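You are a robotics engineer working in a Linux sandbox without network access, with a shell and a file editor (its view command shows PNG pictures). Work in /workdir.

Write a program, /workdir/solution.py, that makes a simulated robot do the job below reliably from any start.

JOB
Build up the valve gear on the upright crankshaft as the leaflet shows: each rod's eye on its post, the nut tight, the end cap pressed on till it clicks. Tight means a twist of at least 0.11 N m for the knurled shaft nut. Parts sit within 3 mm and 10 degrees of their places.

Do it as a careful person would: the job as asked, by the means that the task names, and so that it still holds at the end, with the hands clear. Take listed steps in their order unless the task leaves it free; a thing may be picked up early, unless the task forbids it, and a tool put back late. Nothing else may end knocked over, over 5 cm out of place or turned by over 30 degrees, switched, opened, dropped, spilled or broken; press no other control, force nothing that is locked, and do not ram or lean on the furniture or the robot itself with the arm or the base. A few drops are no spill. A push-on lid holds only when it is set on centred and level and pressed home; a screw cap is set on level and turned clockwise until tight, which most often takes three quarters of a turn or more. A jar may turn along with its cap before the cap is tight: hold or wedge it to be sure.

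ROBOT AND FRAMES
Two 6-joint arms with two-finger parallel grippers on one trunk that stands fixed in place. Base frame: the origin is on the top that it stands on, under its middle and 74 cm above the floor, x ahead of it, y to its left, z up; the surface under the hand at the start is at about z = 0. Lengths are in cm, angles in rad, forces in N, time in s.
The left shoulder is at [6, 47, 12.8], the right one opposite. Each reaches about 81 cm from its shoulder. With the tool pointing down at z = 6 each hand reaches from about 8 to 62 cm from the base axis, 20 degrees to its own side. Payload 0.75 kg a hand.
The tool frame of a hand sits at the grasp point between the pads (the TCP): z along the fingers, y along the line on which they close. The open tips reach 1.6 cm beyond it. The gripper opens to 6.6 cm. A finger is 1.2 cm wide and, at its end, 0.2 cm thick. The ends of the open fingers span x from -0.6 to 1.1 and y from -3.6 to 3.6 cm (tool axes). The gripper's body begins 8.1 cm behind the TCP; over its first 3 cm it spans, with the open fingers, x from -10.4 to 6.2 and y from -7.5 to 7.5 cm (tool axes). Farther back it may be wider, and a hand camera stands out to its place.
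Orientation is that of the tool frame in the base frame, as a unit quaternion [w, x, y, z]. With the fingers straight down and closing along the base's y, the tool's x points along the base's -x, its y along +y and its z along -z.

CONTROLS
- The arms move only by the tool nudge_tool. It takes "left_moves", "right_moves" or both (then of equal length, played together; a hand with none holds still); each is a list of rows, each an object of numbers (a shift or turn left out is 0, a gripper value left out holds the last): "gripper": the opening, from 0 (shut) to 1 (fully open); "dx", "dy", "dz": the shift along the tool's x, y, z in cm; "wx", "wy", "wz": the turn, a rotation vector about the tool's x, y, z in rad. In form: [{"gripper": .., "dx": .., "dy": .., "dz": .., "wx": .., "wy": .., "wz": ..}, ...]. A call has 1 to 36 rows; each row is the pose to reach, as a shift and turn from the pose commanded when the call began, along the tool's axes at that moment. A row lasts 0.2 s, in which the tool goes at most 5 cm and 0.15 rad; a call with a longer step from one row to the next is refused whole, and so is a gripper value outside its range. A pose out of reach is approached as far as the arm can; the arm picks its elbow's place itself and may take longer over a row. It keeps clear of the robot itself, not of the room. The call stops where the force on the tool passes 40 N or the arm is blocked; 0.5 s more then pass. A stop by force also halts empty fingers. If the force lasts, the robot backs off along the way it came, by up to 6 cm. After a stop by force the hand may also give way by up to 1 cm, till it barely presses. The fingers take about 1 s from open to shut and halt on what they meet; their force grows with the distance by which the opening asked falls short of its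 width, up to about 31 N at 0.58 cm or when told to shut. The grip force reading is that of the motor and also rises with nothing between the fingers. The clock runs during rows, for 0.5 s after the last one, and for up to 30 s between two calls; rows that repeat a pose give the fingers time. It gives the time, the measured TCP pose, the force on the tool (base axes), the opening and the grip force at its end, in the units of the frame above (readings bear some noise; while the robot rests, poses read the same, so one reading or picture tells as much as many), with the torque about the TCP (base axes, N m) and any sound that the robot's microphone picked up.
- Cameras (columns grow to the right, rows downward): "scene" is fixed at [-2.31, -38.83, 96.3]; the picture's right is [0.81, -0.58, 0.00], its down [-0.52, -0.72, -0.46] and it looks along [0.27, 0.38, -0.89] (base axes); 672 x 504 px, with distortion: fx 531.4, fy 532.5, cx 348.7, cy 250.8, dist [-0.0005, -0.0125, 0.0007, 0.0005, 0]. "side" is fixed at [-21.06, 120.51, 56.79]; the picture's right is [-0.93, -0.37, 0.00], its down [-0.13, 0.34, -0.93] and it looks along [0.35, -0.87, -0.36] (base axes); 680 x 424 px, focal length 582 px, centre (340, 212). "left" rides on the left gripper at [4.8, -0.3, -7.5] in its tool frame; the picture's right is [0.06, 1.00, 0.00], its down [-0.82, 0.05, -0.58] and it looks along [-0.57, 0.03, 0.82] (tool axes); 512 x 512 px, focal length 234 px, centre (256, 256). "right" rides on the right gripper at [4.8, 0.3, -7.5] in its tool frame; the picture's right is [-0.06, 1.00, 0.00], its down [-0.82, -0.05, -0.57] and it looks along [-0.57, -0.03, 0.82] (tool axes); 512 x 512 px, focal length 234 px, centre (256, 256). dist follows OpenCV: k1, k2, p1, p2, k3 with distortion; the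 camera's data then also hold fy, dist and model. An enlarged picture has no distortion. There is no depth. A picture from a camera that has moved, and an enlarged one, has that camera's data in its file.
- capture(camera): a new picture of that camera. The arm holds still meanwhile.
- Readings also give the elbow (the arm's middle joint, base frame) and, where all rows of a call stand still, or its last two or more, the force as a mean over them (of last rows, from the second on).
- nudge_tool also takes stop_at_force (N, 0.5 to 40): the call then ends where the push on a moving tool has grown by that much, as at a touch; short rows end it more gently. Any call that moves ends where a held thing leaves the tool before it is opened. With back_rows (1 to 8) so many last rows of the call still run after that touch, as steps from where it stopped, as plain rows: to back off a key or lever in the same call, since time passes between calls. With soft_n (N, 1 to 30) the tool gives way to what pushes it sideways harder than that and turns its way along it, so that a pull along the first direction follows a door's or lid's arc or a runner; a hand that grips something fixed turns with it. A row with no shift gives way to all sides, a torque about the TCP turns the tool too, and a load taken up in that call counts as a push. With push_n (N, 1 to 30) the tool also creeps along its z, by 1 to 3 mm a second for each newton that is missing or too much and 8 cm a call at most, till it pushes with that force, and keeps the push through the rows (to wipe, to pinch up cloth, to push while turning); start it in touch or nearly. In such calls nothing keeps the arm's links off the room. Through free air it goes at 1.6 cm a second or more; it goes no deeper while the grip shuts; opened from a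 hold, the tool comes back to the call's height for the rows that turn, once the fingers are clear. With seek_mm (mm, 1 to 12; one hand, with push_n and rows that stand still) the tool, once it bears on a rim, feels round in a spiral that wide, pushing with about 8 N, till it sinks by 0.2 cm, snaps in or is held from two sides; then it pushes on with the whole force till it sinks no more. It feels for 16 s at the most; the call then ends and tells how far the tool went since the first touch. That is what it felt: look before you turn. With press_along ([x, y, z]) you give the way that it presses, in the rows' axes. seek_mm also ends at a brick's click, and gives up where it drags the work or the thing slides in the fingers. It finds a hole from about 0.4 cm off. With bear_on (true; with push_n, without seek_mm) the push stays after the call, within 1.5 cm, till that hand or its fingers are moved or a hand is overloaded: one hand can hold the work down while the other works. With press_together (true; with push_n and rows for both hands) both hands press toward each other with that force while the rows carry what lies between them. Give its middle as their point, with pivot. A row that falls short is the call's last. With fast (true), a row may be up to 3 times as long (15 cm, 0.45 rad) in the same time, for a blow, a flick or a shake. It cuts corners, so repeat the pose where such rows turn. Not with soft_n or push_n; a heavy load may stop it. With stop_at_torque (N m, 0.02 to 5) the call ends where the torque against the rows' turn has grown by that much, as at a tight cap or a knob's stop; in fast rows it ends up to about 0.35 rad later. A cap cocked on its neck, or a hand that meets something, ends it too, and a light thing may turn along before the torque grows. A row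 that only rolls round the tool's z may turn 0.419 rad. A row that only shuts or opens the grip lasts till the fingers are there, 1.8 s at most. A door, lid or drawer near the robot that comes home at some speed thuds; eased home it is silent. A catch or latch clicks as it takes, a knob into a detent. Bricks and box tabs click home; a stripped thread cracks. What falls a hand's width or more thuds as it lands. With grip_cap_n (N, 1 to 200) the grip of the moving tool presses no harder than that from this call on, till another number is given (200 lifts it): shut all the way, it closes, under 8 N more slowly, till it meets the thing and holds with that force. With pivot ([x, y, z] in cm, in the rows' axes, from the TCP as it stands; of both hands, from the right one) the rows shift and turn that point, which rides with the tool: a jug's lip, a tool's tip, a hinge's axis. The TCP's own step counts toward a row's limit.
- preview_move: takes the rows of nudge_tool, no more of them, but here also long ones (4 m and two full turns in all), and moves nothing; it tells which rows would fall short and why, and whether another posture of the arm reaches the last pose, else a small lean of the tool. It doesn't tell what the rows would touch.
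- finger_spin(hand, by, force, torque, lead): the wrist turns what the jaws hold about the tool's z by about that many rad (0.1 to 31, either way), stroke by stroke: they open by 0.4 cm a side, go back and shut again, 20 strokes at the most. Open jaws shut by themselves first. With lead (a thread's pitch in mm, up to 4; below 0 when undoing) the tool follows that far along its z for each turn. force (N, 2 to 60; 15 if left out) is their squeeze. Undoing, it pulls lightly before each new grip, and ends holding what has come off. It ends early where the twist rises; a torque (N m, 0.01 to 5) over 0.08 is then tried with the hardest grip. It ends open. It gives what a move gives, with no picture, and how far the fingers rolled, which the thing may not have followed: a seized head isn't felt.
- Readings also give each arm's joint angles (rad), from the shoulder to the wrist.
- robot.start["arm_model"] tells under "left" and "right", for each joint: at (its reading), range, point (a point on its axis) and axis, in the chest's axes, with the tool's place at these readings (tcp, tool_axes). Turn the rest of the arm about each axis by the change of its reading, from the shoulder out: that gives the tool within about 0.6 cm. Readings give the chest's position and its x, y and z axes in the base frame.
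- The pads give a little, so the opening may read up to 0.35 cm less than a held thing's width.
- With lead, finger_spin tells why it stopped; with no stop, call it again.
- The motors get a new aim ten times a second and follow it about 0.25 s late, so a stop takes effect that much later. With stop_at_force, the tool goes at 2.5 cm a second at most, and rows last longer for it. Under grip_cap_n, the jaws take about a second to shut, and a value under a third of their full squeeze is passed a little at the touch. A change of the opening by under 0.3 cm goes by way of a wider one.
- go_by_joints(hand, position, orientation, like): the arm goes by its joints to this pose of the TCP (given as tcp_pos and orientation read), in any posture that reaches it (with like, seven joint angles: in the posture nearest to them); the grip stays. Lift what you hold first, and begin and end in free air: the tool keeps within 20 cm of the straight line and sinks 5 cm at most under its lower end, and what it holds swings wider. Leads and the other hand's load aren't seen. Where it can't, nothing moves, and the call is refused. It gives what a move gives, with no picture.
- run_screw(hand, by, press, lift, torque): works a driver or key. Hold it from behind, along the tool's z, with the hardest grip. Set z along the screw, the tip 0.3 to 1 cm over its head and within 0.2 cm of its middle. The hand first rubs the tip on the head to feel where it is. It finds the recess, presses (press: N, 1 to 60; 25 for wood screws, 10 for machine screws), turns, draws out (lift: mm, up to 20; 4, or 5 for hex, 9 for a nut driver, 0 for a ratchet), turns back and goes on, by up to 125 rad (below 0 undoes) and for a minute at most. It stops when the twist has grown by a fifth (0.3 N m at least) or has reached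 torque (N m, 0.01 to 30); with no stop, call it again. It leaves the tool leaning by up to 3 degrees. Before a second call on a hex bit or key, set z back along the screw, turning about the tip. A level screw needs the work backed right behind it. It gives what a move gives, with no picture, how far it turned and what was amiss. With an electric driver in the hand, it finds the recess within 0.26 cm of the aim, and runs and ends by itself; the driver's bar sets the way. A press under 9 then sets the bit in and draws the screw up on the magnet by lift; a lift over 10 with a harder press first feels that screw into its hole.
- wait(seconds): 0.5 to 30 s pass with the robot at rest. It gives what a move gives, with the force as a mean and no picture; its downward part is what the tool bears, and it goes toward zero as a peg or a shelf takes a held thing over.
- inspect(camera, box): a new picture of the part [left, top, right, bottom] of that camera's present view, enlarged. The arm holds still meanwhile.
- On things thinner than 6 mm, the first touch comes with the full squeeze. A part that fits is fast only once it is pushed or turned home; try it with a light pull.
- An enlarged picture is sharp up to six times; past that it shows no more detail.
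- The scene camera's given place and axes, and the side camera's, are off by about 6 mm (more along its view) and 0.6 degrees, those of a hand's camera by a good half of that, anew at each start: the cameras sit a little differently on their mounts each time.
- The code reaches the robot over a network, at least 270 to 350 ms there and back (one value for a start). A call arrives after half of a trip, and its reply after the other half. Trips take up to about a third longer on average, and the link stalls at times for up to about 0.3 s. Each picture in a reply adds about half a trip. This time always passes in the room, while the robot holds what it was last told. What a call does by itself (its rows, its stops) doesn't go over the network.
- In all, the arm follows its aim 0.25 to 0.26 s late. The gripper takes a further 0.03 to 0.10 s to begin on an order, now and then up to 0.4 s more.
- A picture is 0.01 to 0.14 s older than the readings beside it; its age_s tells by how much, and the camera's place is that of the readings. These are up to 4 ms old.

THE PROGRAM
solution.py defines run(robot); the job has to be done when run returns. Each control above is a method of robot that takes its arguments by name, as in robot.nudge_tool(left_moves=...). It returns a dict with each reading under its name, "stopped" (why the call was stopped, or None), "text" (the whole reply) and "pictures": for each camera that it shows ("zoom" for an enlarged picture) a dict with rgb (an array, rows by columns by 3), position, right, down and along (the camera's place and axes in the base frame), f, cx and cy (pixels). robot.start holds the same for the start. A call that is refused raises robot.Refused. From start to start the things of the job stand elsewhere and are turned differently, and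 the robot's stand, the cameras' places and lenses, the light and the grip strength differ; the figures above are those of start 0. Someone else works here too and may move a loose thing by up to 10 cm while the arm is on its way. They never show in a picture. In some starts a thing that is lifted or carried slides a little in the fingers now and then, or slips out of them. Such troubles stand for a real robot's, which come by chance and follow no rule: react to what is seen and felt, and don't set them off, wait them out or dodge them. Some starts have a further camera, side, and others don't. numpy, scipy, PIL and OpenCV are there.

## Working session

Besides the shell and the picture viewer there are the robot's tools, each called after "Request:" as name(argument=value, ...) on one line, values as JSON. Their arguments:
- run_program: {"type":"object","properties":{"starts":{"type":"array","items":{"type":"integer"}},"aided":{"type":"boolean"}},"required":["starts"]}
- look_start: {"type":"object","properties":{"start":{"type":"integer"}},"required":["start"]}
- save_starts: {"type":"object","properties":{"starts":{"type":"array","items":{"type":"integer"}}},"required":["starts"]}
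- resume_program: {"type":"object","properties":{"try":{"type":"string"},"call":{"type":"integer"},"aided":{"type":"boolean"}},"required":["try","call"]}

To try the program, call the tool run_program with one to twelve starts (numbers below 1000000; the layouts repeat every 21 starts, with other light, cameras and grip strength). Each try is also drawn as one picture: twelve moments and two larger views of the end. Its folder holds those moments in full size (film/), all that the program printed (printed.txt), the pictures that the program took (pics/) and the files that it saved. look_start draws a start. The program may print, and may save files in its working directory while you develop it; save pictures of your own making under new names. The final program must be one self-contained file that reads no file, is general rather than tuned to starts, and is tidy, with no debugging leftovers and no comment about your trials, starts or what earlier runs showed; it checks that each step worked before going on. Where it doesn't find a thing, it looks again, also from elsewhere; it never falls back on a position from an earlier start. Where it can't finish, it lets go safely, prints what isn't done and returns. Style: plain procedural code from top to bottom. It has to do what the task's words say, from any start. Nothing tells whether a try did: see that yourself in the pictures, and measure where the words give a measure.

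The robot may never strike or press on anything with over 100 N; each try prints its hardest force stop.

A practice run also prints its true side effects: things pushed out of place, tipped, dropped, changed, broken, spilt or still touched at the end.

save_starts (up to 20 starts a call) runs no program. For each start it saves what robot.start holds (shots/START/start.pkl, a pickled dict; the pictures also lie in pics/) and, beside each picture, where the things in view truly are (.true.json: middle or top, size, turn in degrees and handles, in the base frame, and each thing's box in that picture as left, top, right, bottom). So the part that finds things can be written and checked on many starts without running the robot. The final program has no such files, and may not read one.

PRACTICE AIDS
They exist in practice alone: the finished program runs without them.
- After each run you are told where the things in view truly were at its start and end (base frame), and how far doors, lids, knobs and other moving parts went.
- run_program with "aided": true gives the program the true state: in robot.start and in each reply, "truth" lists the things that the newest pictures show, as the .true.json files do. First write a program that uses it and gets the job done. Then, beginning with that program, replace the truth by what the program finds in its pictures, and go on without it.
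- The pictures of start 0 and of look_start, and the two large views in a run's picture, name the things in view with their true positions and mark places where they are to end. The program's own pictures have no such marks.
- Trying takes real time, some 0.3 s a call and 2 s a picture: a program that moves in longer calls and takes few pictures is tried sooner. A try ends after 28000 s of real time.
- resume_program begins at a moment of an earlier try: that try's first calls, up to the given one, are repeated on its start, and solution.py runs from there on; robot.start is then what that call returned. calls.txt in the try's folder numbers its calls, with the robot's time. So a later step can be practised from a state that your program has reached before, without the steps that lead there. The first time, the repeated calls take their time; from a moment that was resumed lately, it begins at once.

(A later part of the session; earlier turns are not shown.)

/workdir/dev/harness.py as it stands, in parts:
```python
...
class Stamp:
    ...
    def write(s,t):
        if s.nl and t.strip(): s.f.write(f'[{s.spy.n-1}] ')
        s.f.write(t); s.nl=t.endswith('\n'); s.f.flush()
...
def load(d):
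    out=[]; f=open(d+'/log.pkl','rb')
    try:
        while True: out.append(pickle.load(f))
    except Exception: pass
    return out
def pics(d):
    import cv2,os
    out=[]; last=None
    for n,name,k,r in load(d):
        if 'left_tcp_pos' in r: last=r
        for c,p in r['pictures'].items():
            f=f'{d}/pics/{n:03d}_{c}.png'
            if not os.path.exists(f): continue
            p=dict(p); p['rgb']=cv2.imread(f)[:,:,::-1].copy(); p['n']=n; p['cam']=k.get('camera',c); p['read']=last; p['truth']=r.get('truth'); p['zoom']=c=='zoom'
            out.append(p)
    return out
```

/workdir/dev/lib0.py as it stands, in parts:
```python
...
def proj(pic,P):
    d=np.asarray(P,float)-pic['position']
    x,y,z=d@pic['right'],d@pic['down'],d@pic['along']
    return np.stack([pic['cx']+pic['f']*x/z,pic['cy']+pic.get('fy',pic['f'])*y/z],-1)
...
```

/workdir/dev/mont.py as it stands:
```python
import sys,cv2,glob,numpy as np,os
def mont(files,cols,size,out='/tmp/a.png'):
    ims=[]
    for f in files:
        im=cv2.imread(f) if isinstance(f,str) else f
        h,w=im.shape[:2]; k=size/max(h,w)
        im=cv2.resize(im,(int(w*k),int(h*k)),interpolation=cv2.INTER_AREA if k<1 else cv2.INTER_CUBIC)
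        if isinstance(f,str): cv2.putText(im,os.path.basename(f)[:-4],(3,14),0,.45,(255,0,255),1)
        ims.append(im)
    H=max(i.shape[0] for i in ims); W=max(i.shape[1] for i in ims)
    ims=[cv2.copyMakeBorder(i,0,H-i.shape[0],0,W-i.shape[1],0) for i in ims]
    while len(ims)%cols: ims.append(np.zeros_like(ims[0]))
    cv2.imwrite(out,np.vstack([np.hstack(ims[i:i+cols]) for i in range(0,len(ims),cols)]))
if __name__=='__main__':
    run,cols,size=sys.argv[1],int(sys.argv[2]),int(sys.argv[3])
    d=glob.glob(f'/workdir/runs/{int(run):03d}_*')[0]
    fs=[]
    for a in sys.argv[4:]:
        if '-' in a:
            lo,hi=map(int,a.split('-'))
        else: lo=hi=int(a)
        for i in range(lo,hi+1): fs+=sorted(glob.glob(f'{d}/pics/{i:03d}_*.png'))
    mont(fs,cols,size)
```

Request:
run_program(starts=[0,5,10], aided=true)

```text
start 0: the program ran to its end; ended at 92 s after 92 calls; force stops 0; side effects: none; picture: runs/007_start0/film.png
truly, at the start (base frame, cm): bronze bearing bush middle [20.5, 36.0, 0.6], turned -38.0 degrees; bright eccentric sheave middle [44.0, 5.9, 0.6], turned 143.0 degrees; bronze strap rod middle [56.6, 24.0, 0.5], turned 31.0 degrees; black eccentric sheave middle [26.9, 26.6, 1.0], turned -104.0 degrees; bronze strap rod middle [34.8, 42.4, 0.9], turned -96.0 degrees; flanged steel collar middle [47.2, 15.3, 0.6], turned 73.0 degrees; brass pump sheave middle [47.4, -31.8, 0.6], turned 73.0 degrees; green pump rod middle [42.0, 39.4, 0.9], turned -90.0 degrees; flanged steel collar middle [13.4, -2.5, 0.6], turned 62.0 degrees; solid flywheel middle [17.7, -25.8, 0.7], turned -89.0 degrees; black drive coupling middle [49.0, -0.4, 0.5], turned 126.0 degrees; knurled shaft nut middle [25.4, -10.0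, 1.0], turned -91.0 degrees; domed end cap middle [39.9, -17.4, 1.2], turned -143.0 degrees; crankshaft stand middle [30.5, 9.5, 9.8], turned -90.0 degrees; shallow grey tray middle [35.0, -16.5, 0.7], turned -90.0 degrees; shallow red tray middle [35.0, 35.5, 0.7], turned -90.0 degrees
truly, at the end (base frame, cm): bronze bearing bush middle [20.5, 36.0, 0.6], turned -38.0 degrees; bright eccentric sheave middle [44.0, 5.9, 0.6], turned 143.0 degrees; bronze strap rod middle [56.6, 24.0, 0.5], turned 31.0 degrees; black eccentric sheave middle [26.9, 26.6, 1.0], turned -104.0 degrees; bronze strap rod middle [34.8, 42.4, 0.9], turned -96.0 degrees; flanged steel collar middle [47.2, 15.3, 0.6], turned 73.0 degrees; brass pump sheave middle [47.4, -31.8, 0.6], turned 73.0 degrees; green pump rod middle [42.0, 39.4, 0.9], turned -90.0 degrees; flanged steel collar middle [13.4, -2.5, 0.6], turned 62.0 degrees; solid flywheel middle [17.7, -25.8, 0.7], turned -89.0 degrees; black drive coupling middle [49.0, -0.4, 0.5], turned 126.0 degrees; knurled shaft nut middle [25.4, -10.0, 1.0], turned -91.0 degrees; domed end cap middle [39.9, -17.4, 1.2], turned -143.0 degrees; crankshaft stand middle [30.5, 9.5, 9.8], turned -90.0 degrees; shallow grey tray middle [35.0, -16.5, 0.7], turned -90.0 degrees; shallow red tray middle [35.0, 35.5, 0.7], turned -90.0 degrees
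wall 135 cpu 1

start 5: the program ran to its end; ended at 89 s after 92 calls; force stops 0; side effects: none; picture: runs/007_start5/film.png
truly, at the start (base frame, cm): bronze bearing bush middle [42.7, 19.6, 0.6], turned 87.0 degrees; bright eccentric sheave middle [56.3, 20.1, 0.6], turned 88.0 degrees; bronze strap rod middle [27.8, 34.9, 0.9], turned 80.0 degrees; black eccentric sheave middle [18.0, 24.6, 0.6], turned 141.0 degrees; bronze strap rod middle [35.0, 38.7, 0.9], turned -90.0 degrees; flanged steel collar middle [17.2, -21.3, 0.6], turned -116.0 degrees; brass pump sheave middle [46.3, 5.6, 0.6], turned 74.0 degrees; green pump rod middle [42.0, 39.4, 0.9], turned -90.0 degrees; flanged steel collar middle [36.9, -30.6, 0.6], turned -76.0 degrees; solid flywheel middle [44.8, 13.5, 0.7], turned 174.0 degrees; black drive coupling middle [43.4, -19.5, 0.9], turned -11.0 degrees; knurled shaft nut middle [18.8, -35.4, 0.6], turned 1.0 degrees; domed end cap middle [25.4, -21.8, 1.2], turned -160.0 degrees; shallow red tray middle [35.0, 35.5, 0.7], turned -90.0 degrees; shallow grey tray middle [35.0, -16.5, 0.7], turned -90.0 degrees; crankshaft stand middle [30.5, 9.5, 9.8], turned -90.0 degrees
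truly, at the end (base frame, cm): bronze bearing bush middle [42.7, 19.6, 0.6], turned 87.0 degrees; bright eccentric sheave middle [56.3, 20.1, 0.6], turned 88.0 degrees; bronze strap rod middle [27.8, 34.9, 0.9], turned 80.0 degrees; black eccentric sheave middle [18.0, 24.6, 0.6], turned 141.0 degrees; bronze strap rod middle [35.0, 38.7, 0.9], turned -90.0 degrees; flanged steel collar middle [17.2, -21.3, 0.6], turned -116.0 degrees; brass pump sheave middle [46.3, 5.6, 0.6], turned 74.0 degrees; green pump rod middle [42.0, 39.4, 0.9], turned -90.0 degrees; flanged steel collar middle [36.9, -30.6, 0.6], turned -76.0 degrees; solid flywheel middle [44.8, 13.5, 0.7], turned 174.0 degrees; black drive coupling middle [43.4, -19.5, 0.9], turned -11.0 degrees; knurled shaft nut middle [18.8, -35.4, 0.6], turned 1.0 degrees; domed end cap middle [25.4, -21.8, 1.2], turned -160.0 degrees; crankshaft stand middle [30.5, 9.5, 9.8], turned -90.0 degrees; shallow grey tray middle [35.0, -16.5, 0.7], turned -90.0 degrees; shallow red tray middle [35.0, 35.5, 0.7], turned -90.0 degrees
wall 134 cpu 1

start 10: the program ran to its end; ended at 87 s after 92 calls; force stops 0; side effects: none; picture: runs/007_start10/film.png
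truly, at the start (base frame, cm): bronze bearing bush middle [39.7, 23.6, 1.0], turned -35.0 degrees; bright eccentric sheave middle [42.4, 13.6, 1.1], turned 6.0 degrees; bronze strap rod middle [34.3, 14.8, 0.9], turned 57.0 degrees; black eccentric sheave middle [37.3, 5.7, 1.0], turned -40.0 degrees; bronze strap rod middle [13.0, 5.8, 0.5], turned -68.0 degrees; flanged steel collar middle [39.6, -30.3, 1.0], turned -92.0 degrees; brass pump sheave middle [19.0, -5.6, 0.6], turned -66.0 degrees; green pump rod middle [14.4, 22.0, 0.5], turned 157.0 degrees; flanged steel collar middle [34.2, -30.7, 1.0], turned 91.0 degrees; solid flywheel middle [7.5, -23.6, 0.7], turned -36.0 degrees; black drive coupling middle [44.9, -12.3, 0.5], turned 96.0 degrees; knurled shaft nut middle [41.6, -36.2, 1.0], turned -153.0 degrees; domed end cap middle [20.5, -21.1, 0.8], turned 82.0 degrees; shallow red tray middle [35.0, 15.5, 0.7], turned -90.0 degrees; crankshaft stand middle [30.5, -10.5, 9.8], turned -90.0 degrees; yellow duster middle [56.2, 22.4, 1.9], its own corners [[65.4, 28.7, 1.5], [64.7, 18.0, 0.3], [45.4, 16.5, 0.5], [60.3, 32.4, 1.5]], 30% lying open
truly, at the end (base frame, cm): bronze bearing bush middle [39.7, 23.6, 1.0], turned -35.0 degrees; bright eccentric sheave middle [42.4, 13.6, 1.1], turned 6.0 degrees; bronze strap rod middle [34.3, 14.8, 0.9], turned 57.0 degrees; black eccentric sheave middle [37.3, 5.7, 1.0], turned -40.0 degrees; bronze strap rod middle [13.0, 5.8, 0.5], turned -68.0 degrees; flanged steel collar middle [39.6, -30.3, 1.0], turned -92.0 degrees; brass pump sheave middle [19.0, -5.6, 0.6], turned -66.0 degrees; green pump rod middle [14.4, 22.0, 0.5], turned 157.0 degrees; flanged steel collar middle [34.2, -30.7, 1.0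], turned 91.0 degrees; solid flywheel middle [7.5, -23.6, 0.7], turned -36.0 degrees; black drive coupling middle [44.9, -12.3, 0.5], turned 96.0 degrees; knurled shaft nut middle [41.6, -36.2, 1.0], turned -153.0 degrees; domed end cap middle [20.5, -21.1, 0.8], turned 82.0 degrees; crankshaft stand middle [30.5, -10.5, 9.8], turned -90.0 degrees; blue sock middle [40.0, 36.9, 0.3], its own corners (two of the hem, then the upper outer ends) [[21.9, 41.3, 0.6], [39.4, 28.5, 0.2], [59.4, 38.4, 0.3], [55.7, 45.0, 0.6]], the middle of its top edge [37.2, 38.1, 0.2], 100% lying open; shallow red tray middle [35.0, 15.5, 0.7], turned -90.0 degrees
wall 131 cpu 1
```

```bash
cd /workdir; ls runs dev; cat runs/007_start*/out.txt | head; python3 - <<'E'
import sys; sys.path.insert(0,'dev')
from mont import *
fs=sorted(glob.glob('runs/007_start0/pics/*.png'))
print([os.path.basename(f)[:-4] for f in fs])
sel=[f for f in fs if int(os.path.basename(f)[:3]) in (5,6,9,15,27,33,68,69,70,75,76,77,82,83,89,90)]
mont(sel,4,450)
E
```

```text
dev:
__pycache__
harness.py
lib0.py
mont.py

runs:
003_start1
004_start1
005_start1
006_start0
006_start1
006_start11
006_start6
007_start0
007_start10
007_start5
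['000_left', '000_right', '000_scene', '000_side', '006_left', '007_zoom', '009_left', '010_zoom', '013_left', '014_zoom', '016_left', '017_zoom', '020_left', '021_zoom', '023_left', '024_zoom', '027_left', '028_zoom', '030_left', '031_zoom', '034_left', '035_zoom', '037_left', '038_zoom', '041_left', '042_zoom', '044_left', '045_zoom', '048_zoom', '050_zoom', '052_zoom', '054_zoom', '057_zoom', '059_zoom', '061_zoom', '064_zoom', '066_zoom', '068_zoom', '070_zoom', '073_zoom', '078_left', '079_zoom', '080_zoom', '081_zoom', '086_left', '087_zoom', '088_zoom', '089_zoom', '094_left', '095_zoom', '096_zoom', '097_zoom', '102_left', '103_zoom', '104_zoom', '105_zoom']
```

View /tmp/a.png

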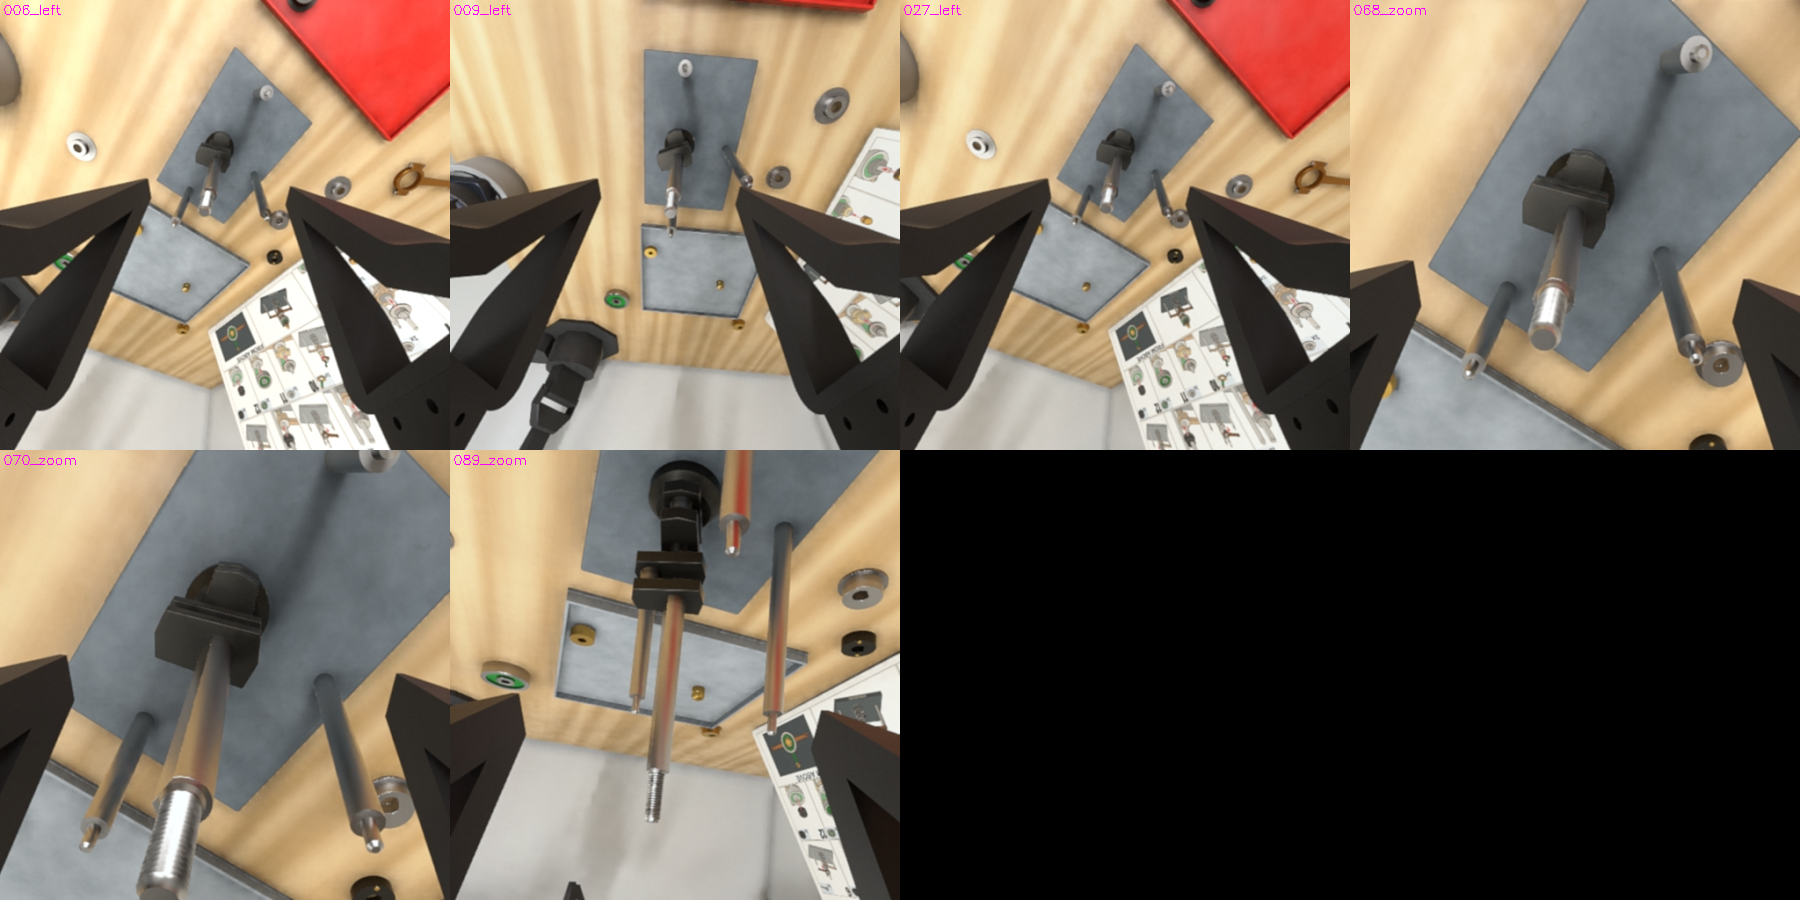

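```bash
cd /workdir; python3 - <<'E'
import re
s=open('dev/harness.py').read()
s=s[:s.index('def pics(d):')]+'''def pics(d,want=None):
    import cv2,os,glob
    fs=sorted([f for f in glob.glob(d+'/pics/*.png') if not os.path.basename(f).startswith('000_')],key=lambda f:int(os.path.basename(f).split('_')[0]))
    out=[]; last=None; i=0
    for n,name,k,r in load(d):
        if 'left_tcp_pos' in r: last=r
        for c,p in r['pictures'].items():
            if n==0: f=f'{d}/pics/000_{c}.png'
            else:
                if i>=len(fs): break
                f=fs[i]; i+=1
            if want is not None and n not in want: continue
            if not os.path.exists(f): continue
            p=dict(p); p['rgb']=cv2.imread(f)[:,:,::-1].copy(); p['n']=n; p['cam']=k.get('camera',c); p['read']=last; p['truth']=r.get('truth'); p['zoom']=c=='zoom'; p['file']=f
            out.append(p)
    return out
'''
open('dev/harness.py','w').write(s)
E
cat > dev/vis.py <<'E'
import numpy as np, cv2
from scipy.spatial.transform import Rotation
def turn(v): return Rotation.from_rotvec(v).as_matrix()
def angles(R): return Rotation.from_matrix(R).as_rotvec()
def pose(p=(0,0,0),R=np.eye(3)):
    T=np.eye(4); T[:3,:3]=R; T[:3,3]=p; return T
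inv=np.linalg.inv
def apply(T,P): return np.asarray(P,float)@T[:3,:3].T+T[:3,3]
def cam_pose(pic):
    u,_,v=np.linalg.svd(np.array([pic['right'],pic['down'],pic['along']],float).T)
    return pose(pic['position'],u@v)
def pixels(pic,C):
    z=np.maximum(C[...,2:],0.1)
    return C[...,:2]/z*[pic['f'],pic.get('fy',pic['f'])]+[pic['cx']-0.5,pic['cy']-0.5]
def tones(pic,blur=0.7):
    k=('tones',blur)
    if k not in pic:
        pic[k]=cv2.GaussianBlur(np.log(pic['rgb'].astype(np.float32)+25),(0,0),blur)
    return pic[k]
# model: dict(solids=[(outline Nx2 convex ccw or (x,y,r), z0,z1, drawn)], lines=[polyline Nx3])
def ring(x,y,r,z,step,a0=0,a1=2*np.pi):
    n=max(12,int(r*(a1-a0)/step)); a=a0+(np.arange(n)+.5)/n*(a1-a0)
    return np.c_[x+r*np.cos(a),y+r*np.sin(a),np.full(n,z)],np.c_[-np.sin(a),np.cos(a),np.zeros(n)]
def line(a,b,step):
    a,b=np.array(a,float),np.array(b,float); L=np.linalg.norm(b-a); n=max(2,int(L/step))
    return a+np.outer((np.arange(n)+.5)/n,b-a),np.tile((b-a)/L,(n,1))
def hidden(P,eye,solids):
    out=np.zeros(len(P),bool); d=eye-P; dz=np.where(abs(d[:,2])<1e-6,1e-6,d[:,2])
    for shape,z0,z1 in solids:
        ta,tb=(z0+.01-P[:,2])/dz,(z1-.01-P[:,2])/dz
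        lo,hi=np.maximum(np.minimum(ta,tb),0),np.minimum(np.maximum(ta,tb),1)
        if np.ndim(shape)==1:
            e=P[:,:2]-shape[:2]; t=np.clip(-(e*d[:,:2]).sum(1)/((d[:,:2]**2).sum(1)+1e-9),lo,hi)
            out|=(lo<hi)&(np.linalg.norm(e+t[:,None]*d[:,:2],axis=1)<shape[2]-.012)
        else:
            side=np.roll(shape,-1,0)-shape; n=np.c_[side[:,1],-side[:,0]]/np.linalg.norm(side,axis=1)[:,None]
            a=P[:,:2]@n.T-(shape*n).sum(1)+.012; b=d[:,:2]@n.T; t=-a/np.where(abs(b)<1e-9,1e-9,b)
            out|=np.maximum(lo,np.where(b<0,t,0).max(1))<np.minimum(hi,np.where(b>=0,t,1).min(1))
    return out
def outline(shape,z0,z1,eye,step,which='tbs'):
    out=[]
    if np.ndim(shape)==1:
        x,y,r=shape; e=eye[:2]-[x,y]; D=max(np.linalg.norm(e),1e-6); a=np.arctan2(e[1],e[0]); h=np.arccos(min(r/D,1))
        if 't' in which: out.append(ring(x,y,r,z1,step) if eye[2]>z1 else ring(x,y,r,z1,step,a-h,a+h))
        if h>0.1 and 'b' in which: out.append(ring(x,y,r,z0,step,a-h,a+h))
        if h>0.1 and 's' in which:
            for b in (a-h,a+h): out.append(line([x+r*np.cos(b),y+r*np.sin(b),z0],[x+r*np.cos(b),y+r*np.sin(b),z1],step*2))
    else:
        for a,b in zip(shape,np.roll(shape,-1,0)):
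            if 't' in which: out.append(line([*a,z1],[*b,z1],step*2))
            if 'b' in which and (b-a)[1]*(eye[0]-a[0])-(b-a)[0]*(eye[1]-a[1])>0: out.append(line([*a,z0],[*b,z0],step*2))
    return out
def edges(model,eye,step):
    parts=[e for shape,z0,z1,which in model['solids'] for e in outline(shape,z0,z1,eye,step,which)]
    for m in model.get('marks',[]): parts.append(ring(*m[:4],step,*m[4:]) if np.ndim(m[0])==0 else line(m[0],m[1],step))
    P,D=np.vstack([p for p,_ in parts]),np.vstack([d for _,d in parts])
    seen=~hidden(P,eye,[s[:3] for s in model['solids']])
    return P[seen],D[seen]
def profiles(pic,u,n,reach,blur=0.7):
    img=tones(pic,blur); s=np.arange(-reach-1,reach+1.01,0.5 if reach<=5 else 1.0); t=np.c_[-n[:,1],n[:,0]]
    v=0
    for k in (-1.5,0,1.5):
        g=(u[:,None]+s[None,:,None]*n[:,None]+k*blur/0.7*t[:,None]).astype(np.float32)
        v=v+cv2.remap(img,g[...,0],g[...,1],cv2.INTER_CUBIC,borderMode=cv2.BORDER_REPLICATE)/3
    g=np.linalg.norm(v[:,2:]-v[:,:-2],axis=2)/(s[2]-s[0])/np.sqrt(3); s=s[1:-1]
    a,b,c=g[:,:-2],g[:,1:-1],g[:,2:]
    peak=(b>a)&(b>=c); off=s[1:-1]+(s[1]-s[0])*0.5*(a-c)/np.minimum(a-2*b+c,-1e-9)*peak
    return off,b*peak
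def match(pic,model,T,reach,step,mask=None,blur=0.7):
    P,D=edges(model,inv(T)[:3,3],step)
    C=apply(T,P); u=pixels(pic,C); t=pixels(pic,apply(T,P+0.01*D))-u; L=np.linalg.norm(t,axis=1)
    h,w=pic['rgb'].shape[:2]
    ok=(u[:,0]>3)&(u[:,1]>3)&(u[:,0]<w-4)&(u[:,1]<h-4)&(L*C[:,2]/pic['f']>0.002)&(C[:,2]>1)
    if mask is not None: ok&=~mask(C)
    P,u,t=P[ok],u[ok],t[ok]/L[ok,None]; n=np.c_[-t[:,1],t[:,0]]
    if len(P)==0: return P,u,n,np.zeros((0,1)),np.zeros((0,1))
    off,g=profiles(pic,u,n,reach,blur)
    return P,u,n,off,g
def assign(off,g,r,sigma,g0=0.03):
    s=g*g/(g*g+g0*g0)*(0.3+g/(g.max(1,keepdims=True)+1e-9))/1.3
    k=s*np.exp(-0.5*((off-r[:,None])/sigma)**2); tot=k.sum(1)
    return (k*off).sum(1)/(tot+1e-12),tot/(tot+0.15)
def fit(pics,model,T,reach=8,step=0.1,prior=(3,3,3,.3,.3,.3),mask=None,end=0.8):
    """T: model in camera frame. prior: sd of shift (cm) and turn (rad) in the model's axes."""
    T0=T; sig=reach/1.5
    while True:
        R=int(np.ceil(max(3,sig*2.5))); blur=0.7 if sig<3 else 1.4
        M=[(p,)+match(p,model,T,R,step*(1 if sig<3 else 2),mask,blur) for p in pics]
        for _ in range(4):
            d0=inv(T0)@T; W=1/np.square(prior); H=np.diag(W); b=-W*np.r_[d0[:3,3],angles(d0[:3,:3])]; ws=[]
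            for p,P,u,n,off,g in M:
                if not len(P): continue
                C=apply(T,P); r=((pixels(p,C)-u)*n).sum(1); o,w=assign(off,g*blur/0.7,r,sig)
                a=np.c_[n,-(n*C[:,:2]).sum(1)/C[:,2]]*(p['f']/C[:,2:])@T[:3,:3]
                J=np.c_[a,np.cross(P,a)]; ws.append(w); k=w/(4*sig*sig)
                H=H+J.T@(J*k[:,None]); b=b+J.T@(k*(o-r))
            d=np.linalg.solve(H,b); T=T@pose(d[:3],turn(d[3:]))
        if sig<=end: break
        sig=max(end,sig/1.6)
    return T,(np.concatenate(ws).mean() if ws else 0),inv(H)
def draw(pic,model,T,step=0.1,mask=None,k=1,im=None,col=None):
    im=cv2.resize(pic['rgb'][:,:,::-1],None,fx=k,fy=k,interpolation=cv2.INTER_CUBIC).copy() if im is None else im
    P,u,n,off,g=match(pic,model,T,3,step,mask)
    if len(P):
        o,w=assign(off,g,np.zeros(len(P)),0.8)
        for a,ww in zip(u,w): cv2.circle(im,tuple((((a+.5)*k-.5)*16).astype(int)),12,col or ((0,255,0) if ww>.5 else (255,0,255)),-1,cv2.LINE_AA,4)
    return im
def box(x0,x1,y0,y1): return np.array([[x0,y0],[x1,y0],[x1,y1],[x0,y1]],float)
def disc(x,y,r): return np.array([x,y,r],float)
E
cat > /tmp/t1.py <<'E'
import sys; sys.path.insert(0,'/workdir/dev')
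from vis import *; import harness; from mont import mont
np.set_printoptions(precision=2,suppress=True,linewidth=200)
ps=harness.pics('/workdir/runs/007_start0')
plate=dict(solids=[(box(-6.3,6.3,-9.5,9.5),0,1.2,'t')])
Ts=pose([30.5,9.5,0])
def search(p):
    T=inv(cam_pose(p))@Ts; best=[]
    for a in np.radians(np.arange(-6,6.1,3)):
        for b in np.radians(np.arange(-6,6.1,3)):
            T1,s,_=fit([p],plate,pose(R=turn([a,b,0]))@T,reach=10,step=0.3,prior=(1,1,1,.06,.06,.06)); best.append((s,T1))
    return max(best,key=lambda x:x[0])
ims=[]; import pickle; res={}
for p in ps:
    if p['cam']=='left' and not p['zoom'] and p['n']>0:
        s,T=search(p); C=Ts@inv(T); res[p['n']]=T
        print(p['n'],'%.2f'%s,C[:3,3]-p['position'],np.degrees(angles(C[:3,:3]@cam_pose(p)[:3,:3].T)))
        ims.append(draw(p,plate,T,0.3))
pickle.dump(res,open('/tmp/plate0.pkl','wb'))
mont(ims[-8:],4,450)
E
time python3 /tmp/t1.py
```

```text
5 0.83 [ 0.41  0.58 -0.04] [0.48 2.15 0.78]
8 0.84 [-0.03  0.28 -0.15] [0.77 1.24 0.8 ]
11 0.81 [ 0.32  0.25 -0.29] [0.43 2.07 0.9 ]
14 0.79 [ 0.65 -0.4  -0.33] [1.36 2.98 0.48]
17 0.82 [ 0.41  0.34 -0.31] [0.26 2.24 0.86]
20 0.85 [ 0.54  0.29 -0.11] [0.75 2.29 0.77]
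23 0.83 [ 0.23  0.48 -0.06] [0.67 1.81 0.81]
26 0.80 [0.36 0.82 0.02] [0.36 2.58 0.82]
29 0.84 [ 0.29  0.69 -0.02] [0.42 2.87 0.79]
32 0.83 [ 0.35  0.4  -0.18] [0.47 3.13 0.85]
35 0.81 [0.35 0.64 0.04] [0.67 2.54 0.87]
38 0.83 [ 0.39  0.53 -0.04] [0.59 2.14 0.85]
67 0.82 [ 0.3   0.6  -0.34] [1.69 1.8  2.2 ]
74 0.83 [ 0.34  0.25 -0.  ] [-1.06  2.26  1.08]
81 0.75 [-0.01 -0.41 -0.38] [-1.46  2.07  1.23]
88 0.79 [ 0.45  0.86 -0.28] [1.89 1.83 2.22]
real	0m5.683s
user	0m5.532s
sys	0m0.257s
```

View /tmp/a.png

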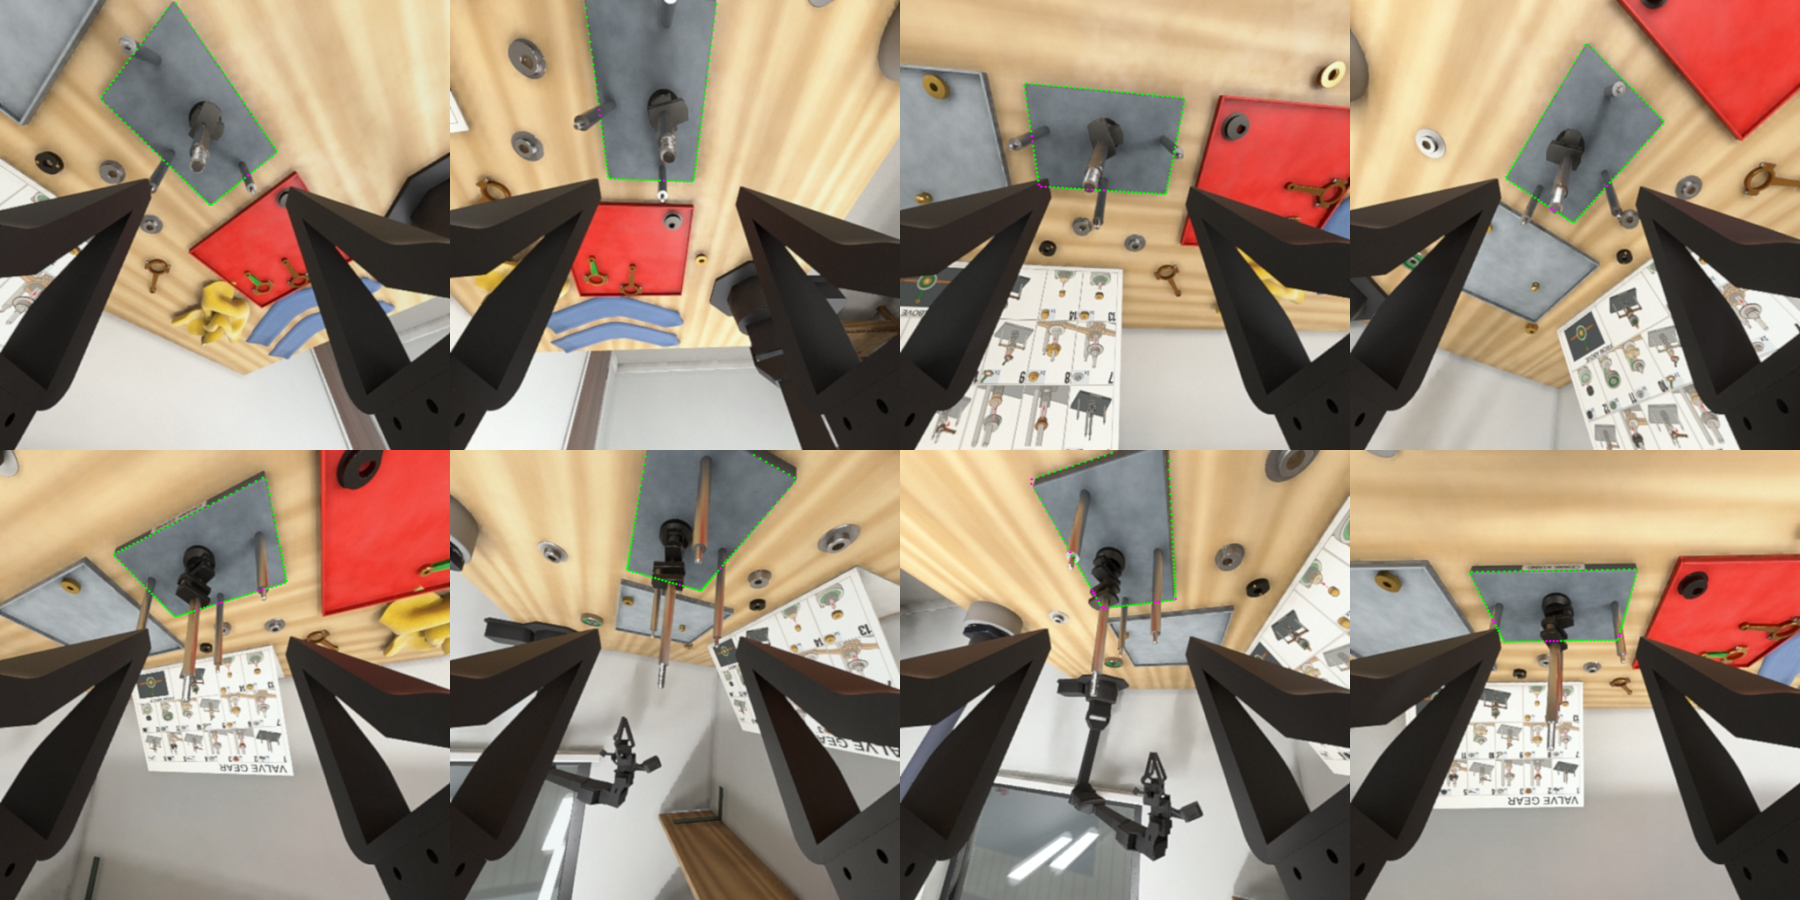

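```bash
cd /workdir; cat > /tmp/t2.py <<'E'
import sys; sys.path.insert(0,'/workdir/dev')
from vis import *; import pickle
np.set_printoptions(precision=2,suppress=True,linewidth=200)
res=pickle.load(open('/tmp/plate0.pkl','rb'))
obs={'tip':{29:(199,163),32:(218,156),35:(190,183),38:(206,207),67:(186,250),74:(211,237),81:(195,247),88:(202,272)},
'L':{29:(251,188),32:(212,197),35:(280,154),38:(268,90),67:(263,151),74:(250,115),81:(171,114),88:(273,213)},
'R':{29:(127,44),35:(113,147),38:(176,223),74:(204,205),81:(218,200)},
'B':{29:(152,190),32:(128,125),35:(199,226),38:(268,218),67:(217,221),74:(270,194),81:(255,192)}}
for k,o in obs.items():
    A=0;b=0
    for n,u in o.items():
        C=inv(res[n]); u=np.array(u)*512/450; d=C[:3,:3]@np.r_[(u-256)/234,1]; d/=np.linalg.norm(d)
        M=np.eye(3)-np.outer(d,d); A=A+M; b=b+M@C[:3,3]
    print(k,np.linalg.solve(A,b))
E
python3 /tmp/t2.py; python3 - <<'E'
import sys; sys.path.insert(0,'/workdir/dev')
import harness; from mont import mont
ps=harness.pics('/workdir/runs/007_start5')
mont([p['rgb'][:,:,::-1].copy() for p in ps if p['n'] in (75,76,83,89,90,69)],3,600)
E
```

```text
tip [-1.54 -0.05 18.92]
L [-1.48  7.43 10.39]
R [-1.57 -6.59 12.94]
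B [ 4.67  0.03 13.76]
```

View /tmp/a.png

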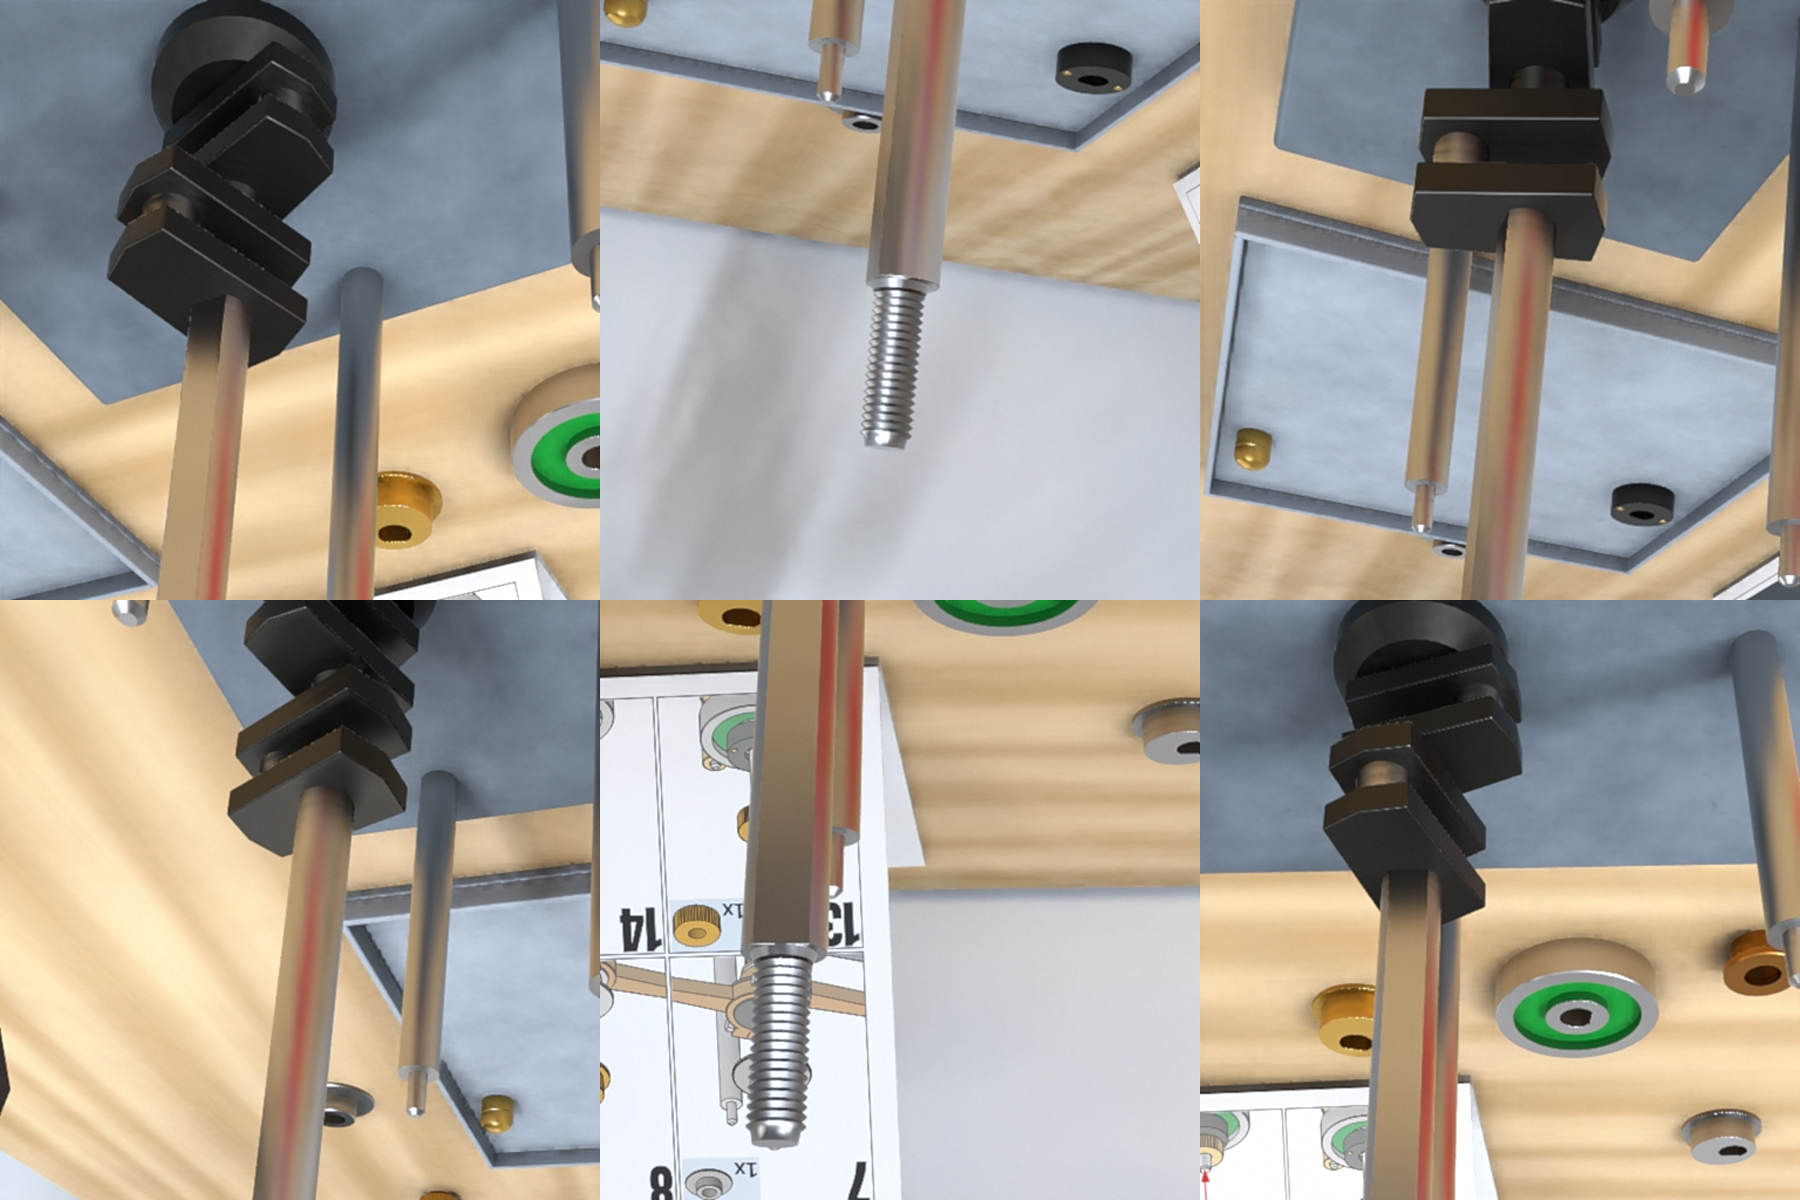

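```bash
cd /workdir; cat > dev/ba.py <<'E'
from vis import *
from scipy.spatial import cKDTree
def ba(groups,Ts,make,par,free,sigs,step=0.1,masks=None,prior=(3,3,3,.3,.3,.3),psd=0.5):
    """groups: list of lists of pictures from one camera pose; Ts: model in camera."""
    par=dict(par); Ts=list(Ts); K=len(free)
    for sig in sigs:
        model=make(par); pert=[make({**par,k:par[k]+0.01}) for k in free]
        H=np.eye(K)/psd**2; b=np.zeros(K); keep=[]; allw=[]
        for gi,(pics,T) in enumerate(zip(groups,Ts)):
            eye=inv(T)[:3,3]; trees=[]
            P0,D0=edges(model,eye,step)
            for m in pert:
                parts=[e for sh,z0,z1,wh in m['solids'] for e in outline(sh,z0,z1,eye,step/3,wh)]+[ring(*q[:4],step/3,*q[4:]) if np.ndim(q[0])==0 else line(q[0],q[1],step/3) for q in m.get('marks',[])]
                trees.append((np.vstack([p for p,_ in parts]),np.vstack([d for _,d in parts])))
            parts=[e for sh,z0,z1,wh in model['solids'] for e in outline(sh,z0,z1,eye,step/3,wh)]+[ring(*q[:4],step/3,*q[4:]) if np.ndim(q[0])==0 else line(q[0],q[1],step/3) for q in model.get('marks',[])]
            trees.append((np.vstack([p for p,_ in parts]),np.vstack([d for _,d in parts])))
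            t0=cKDTree(np.c_[P0])
            disp=[]
            for Q,DQ in trees:
                _,i=cKDTree(np.c_[Q,DQ*0.3]).query(np.c_[P0,D0*0.3]); e=Q[i]-P0; e-=DQ[i]*(e*DQ[i]).sum(1)[:,None]; disp.append(e)
            disp=np.clip((np.array(disp[:-1])-disp[-1])/0.01,-3,3)
            A=np.diag(1/np.square(prior)); B=np.zeros((6,K)); a=np.zeros(6)
            for p in pics:
                P,u,n,off,g=match(p,model,T,int(max(3,sig*2.5)),step,masks[gi] if masks else None)
                if not len(P): continue
                idx=t0.query(P)[1]; C=apply(T,P); o,w=assign(off,g,np.zeros(len(P)),sig); allw.append(w)
                v=np.c_[n,-(n*C[:,:2]).sum(1)/C[:,2]]*(p['f']/C[:,2:])@T[:3,:3]
                J=np.c_[v,np.cross(P,v)]; Jp=np.einsum('knd,nd->nk',disp[:,idx],v); k=w/sig**2
                A+=J.T@(J*k[:,None]); B+=J.T@(Jp*k[:,None]); a+=J.T@(k*o); H+=Jp.T@(Jp*k[:,None]); b+=Jp.T@(k*o)
            Ai=inv(A); H-=B.T@Ai@B; b-=B.T@Ai@a; keep.append((Ai,B,a))
        d=np.linalg.solve(H,b)
        for k,x in zip(free,d): par[k]+=x
        for i,(Ai,B,a) in enumerate(keep):
            e=Ai@(a-B@d); Ts[i]=Ts[i]@pose(e[:3],turn(e[3:]))
    sd=np.sqrt(np.diag(inv(H)))
    print('score %.3f'%np.concatenate(allw).mean(),' '.join(f'{k}={par[k]:.3f}({s:.3f})' for k,s in zip(free,sd)))
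    return par,Ts
def group(ps,cam):
    gs=[]
    for p in ps:
        if p['cam']!=cam: continue
        if gs and np.abs(gs[-1][0]['position']-p['position']).max()<0.05 and np.abs(gs[-1][0]['right']-p['right']).max()<0.005: gs[-1].append(p)
        else: gs.append([p])
    return gs
E
cat > /tmp/t3.py <<'E'
import sys; sys.path.insert(0,'/workdir/dev')
from ba import *; import harness,pickle; from mont import mont
np.set_printoptions(precision=2,suppress=True,linewidth=200)
def make(p):
    x=p['sx']; S=[(box(-p['hx'],p['hx'],-9.5,9.5),p['pb'],p['pt'],'tb'),(disc(x,0,1.9),p['pt'],p['wz']-.01,''),
      (disc(x,0,p['sr']),p['wz'],p['sh'],'t'),(disc(x,0,p['tr']),p['sh'],p['tz'],'s'),(disc(x,0,p['cr']),p['tz'],19.7,'t')]
    for k,(a,b) in dict(L=(x,p['Ly']),R=(x,p['Ry']),B=(p['Bx'],0)).items():
        S+=[(disc(a,b,p['pr']),p['pt'],p[k+'z'],'ts'),(disc(a,b,p['qr']),p[k+'z'],p[k+'z']+p['ql'],'s'),(disc(a,b,p['qt']),p[k+'z']+p['ql'],p[k+'z']+p['ql']+p['qc'],'t')]
    S[2]=S[2][:3]+('ts',)
    return dict(solids=S)
par=dict(sx=-1.5,hx=6.3,pb=0.1,pt=1.6,wz=8.2,sr=.55,sh=17.4,tr=.39,tz=19.55,cr=.29,Ly=7.5,Ry=-7.5,Bx=4.7,pr=.48,qr=.2,ql=.85,qt=.1,qc=.15,Lz=10.0,Rz=11.2,Bz=13.6)
gs=[];Ts=[]
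for run,cam,y in (('007_start0','left',9.5),('007_start5','left',9.5),('007_start10','right',-10.5)):
    ps=harness.pics('/workdir/runs/'+run)
    plate=dict(solids=[(box(-6.3,6.3,-9.5,9.5),0,1.6,'t')])
    for g in group(ps[4:],cam):
        if g[0]['zoom']: continue
        T=inv(cam_pose(g[0]))@pose([30.5,y,0]); best=[]
        for a in np.radians(np.arange(-4,4.1,4)):
            for b in np.radians(np.arange(-4,4.1,4)):
                T1,s,_=fit(g[:1],plate,pose(R=turn([a,b,0]))@T,reach=10,step=0.3,prior=(1,1,1,.06,.06,.06)); best.append((s,T1))
        s,T=max(best,key=lambda x:x[0]); T=fit(g,plate,T,reach=4,step=.3)[0]
        gs.append(g); Ts.append(T)
pickle.dump((Ts,par),open('/tmp/ba0.pkl','wb'))
sel=[12,13,14,15,28,29,30,31]
ims=[draw(gs[i][-1],make(par),Ts[i]) for i in sel[:6]]
mont(ims,3,600)
E
time python3 /tmp/t3.py
```

```text
real	0m8.645s
user	0m7.961s
sys	0m0.809s
```

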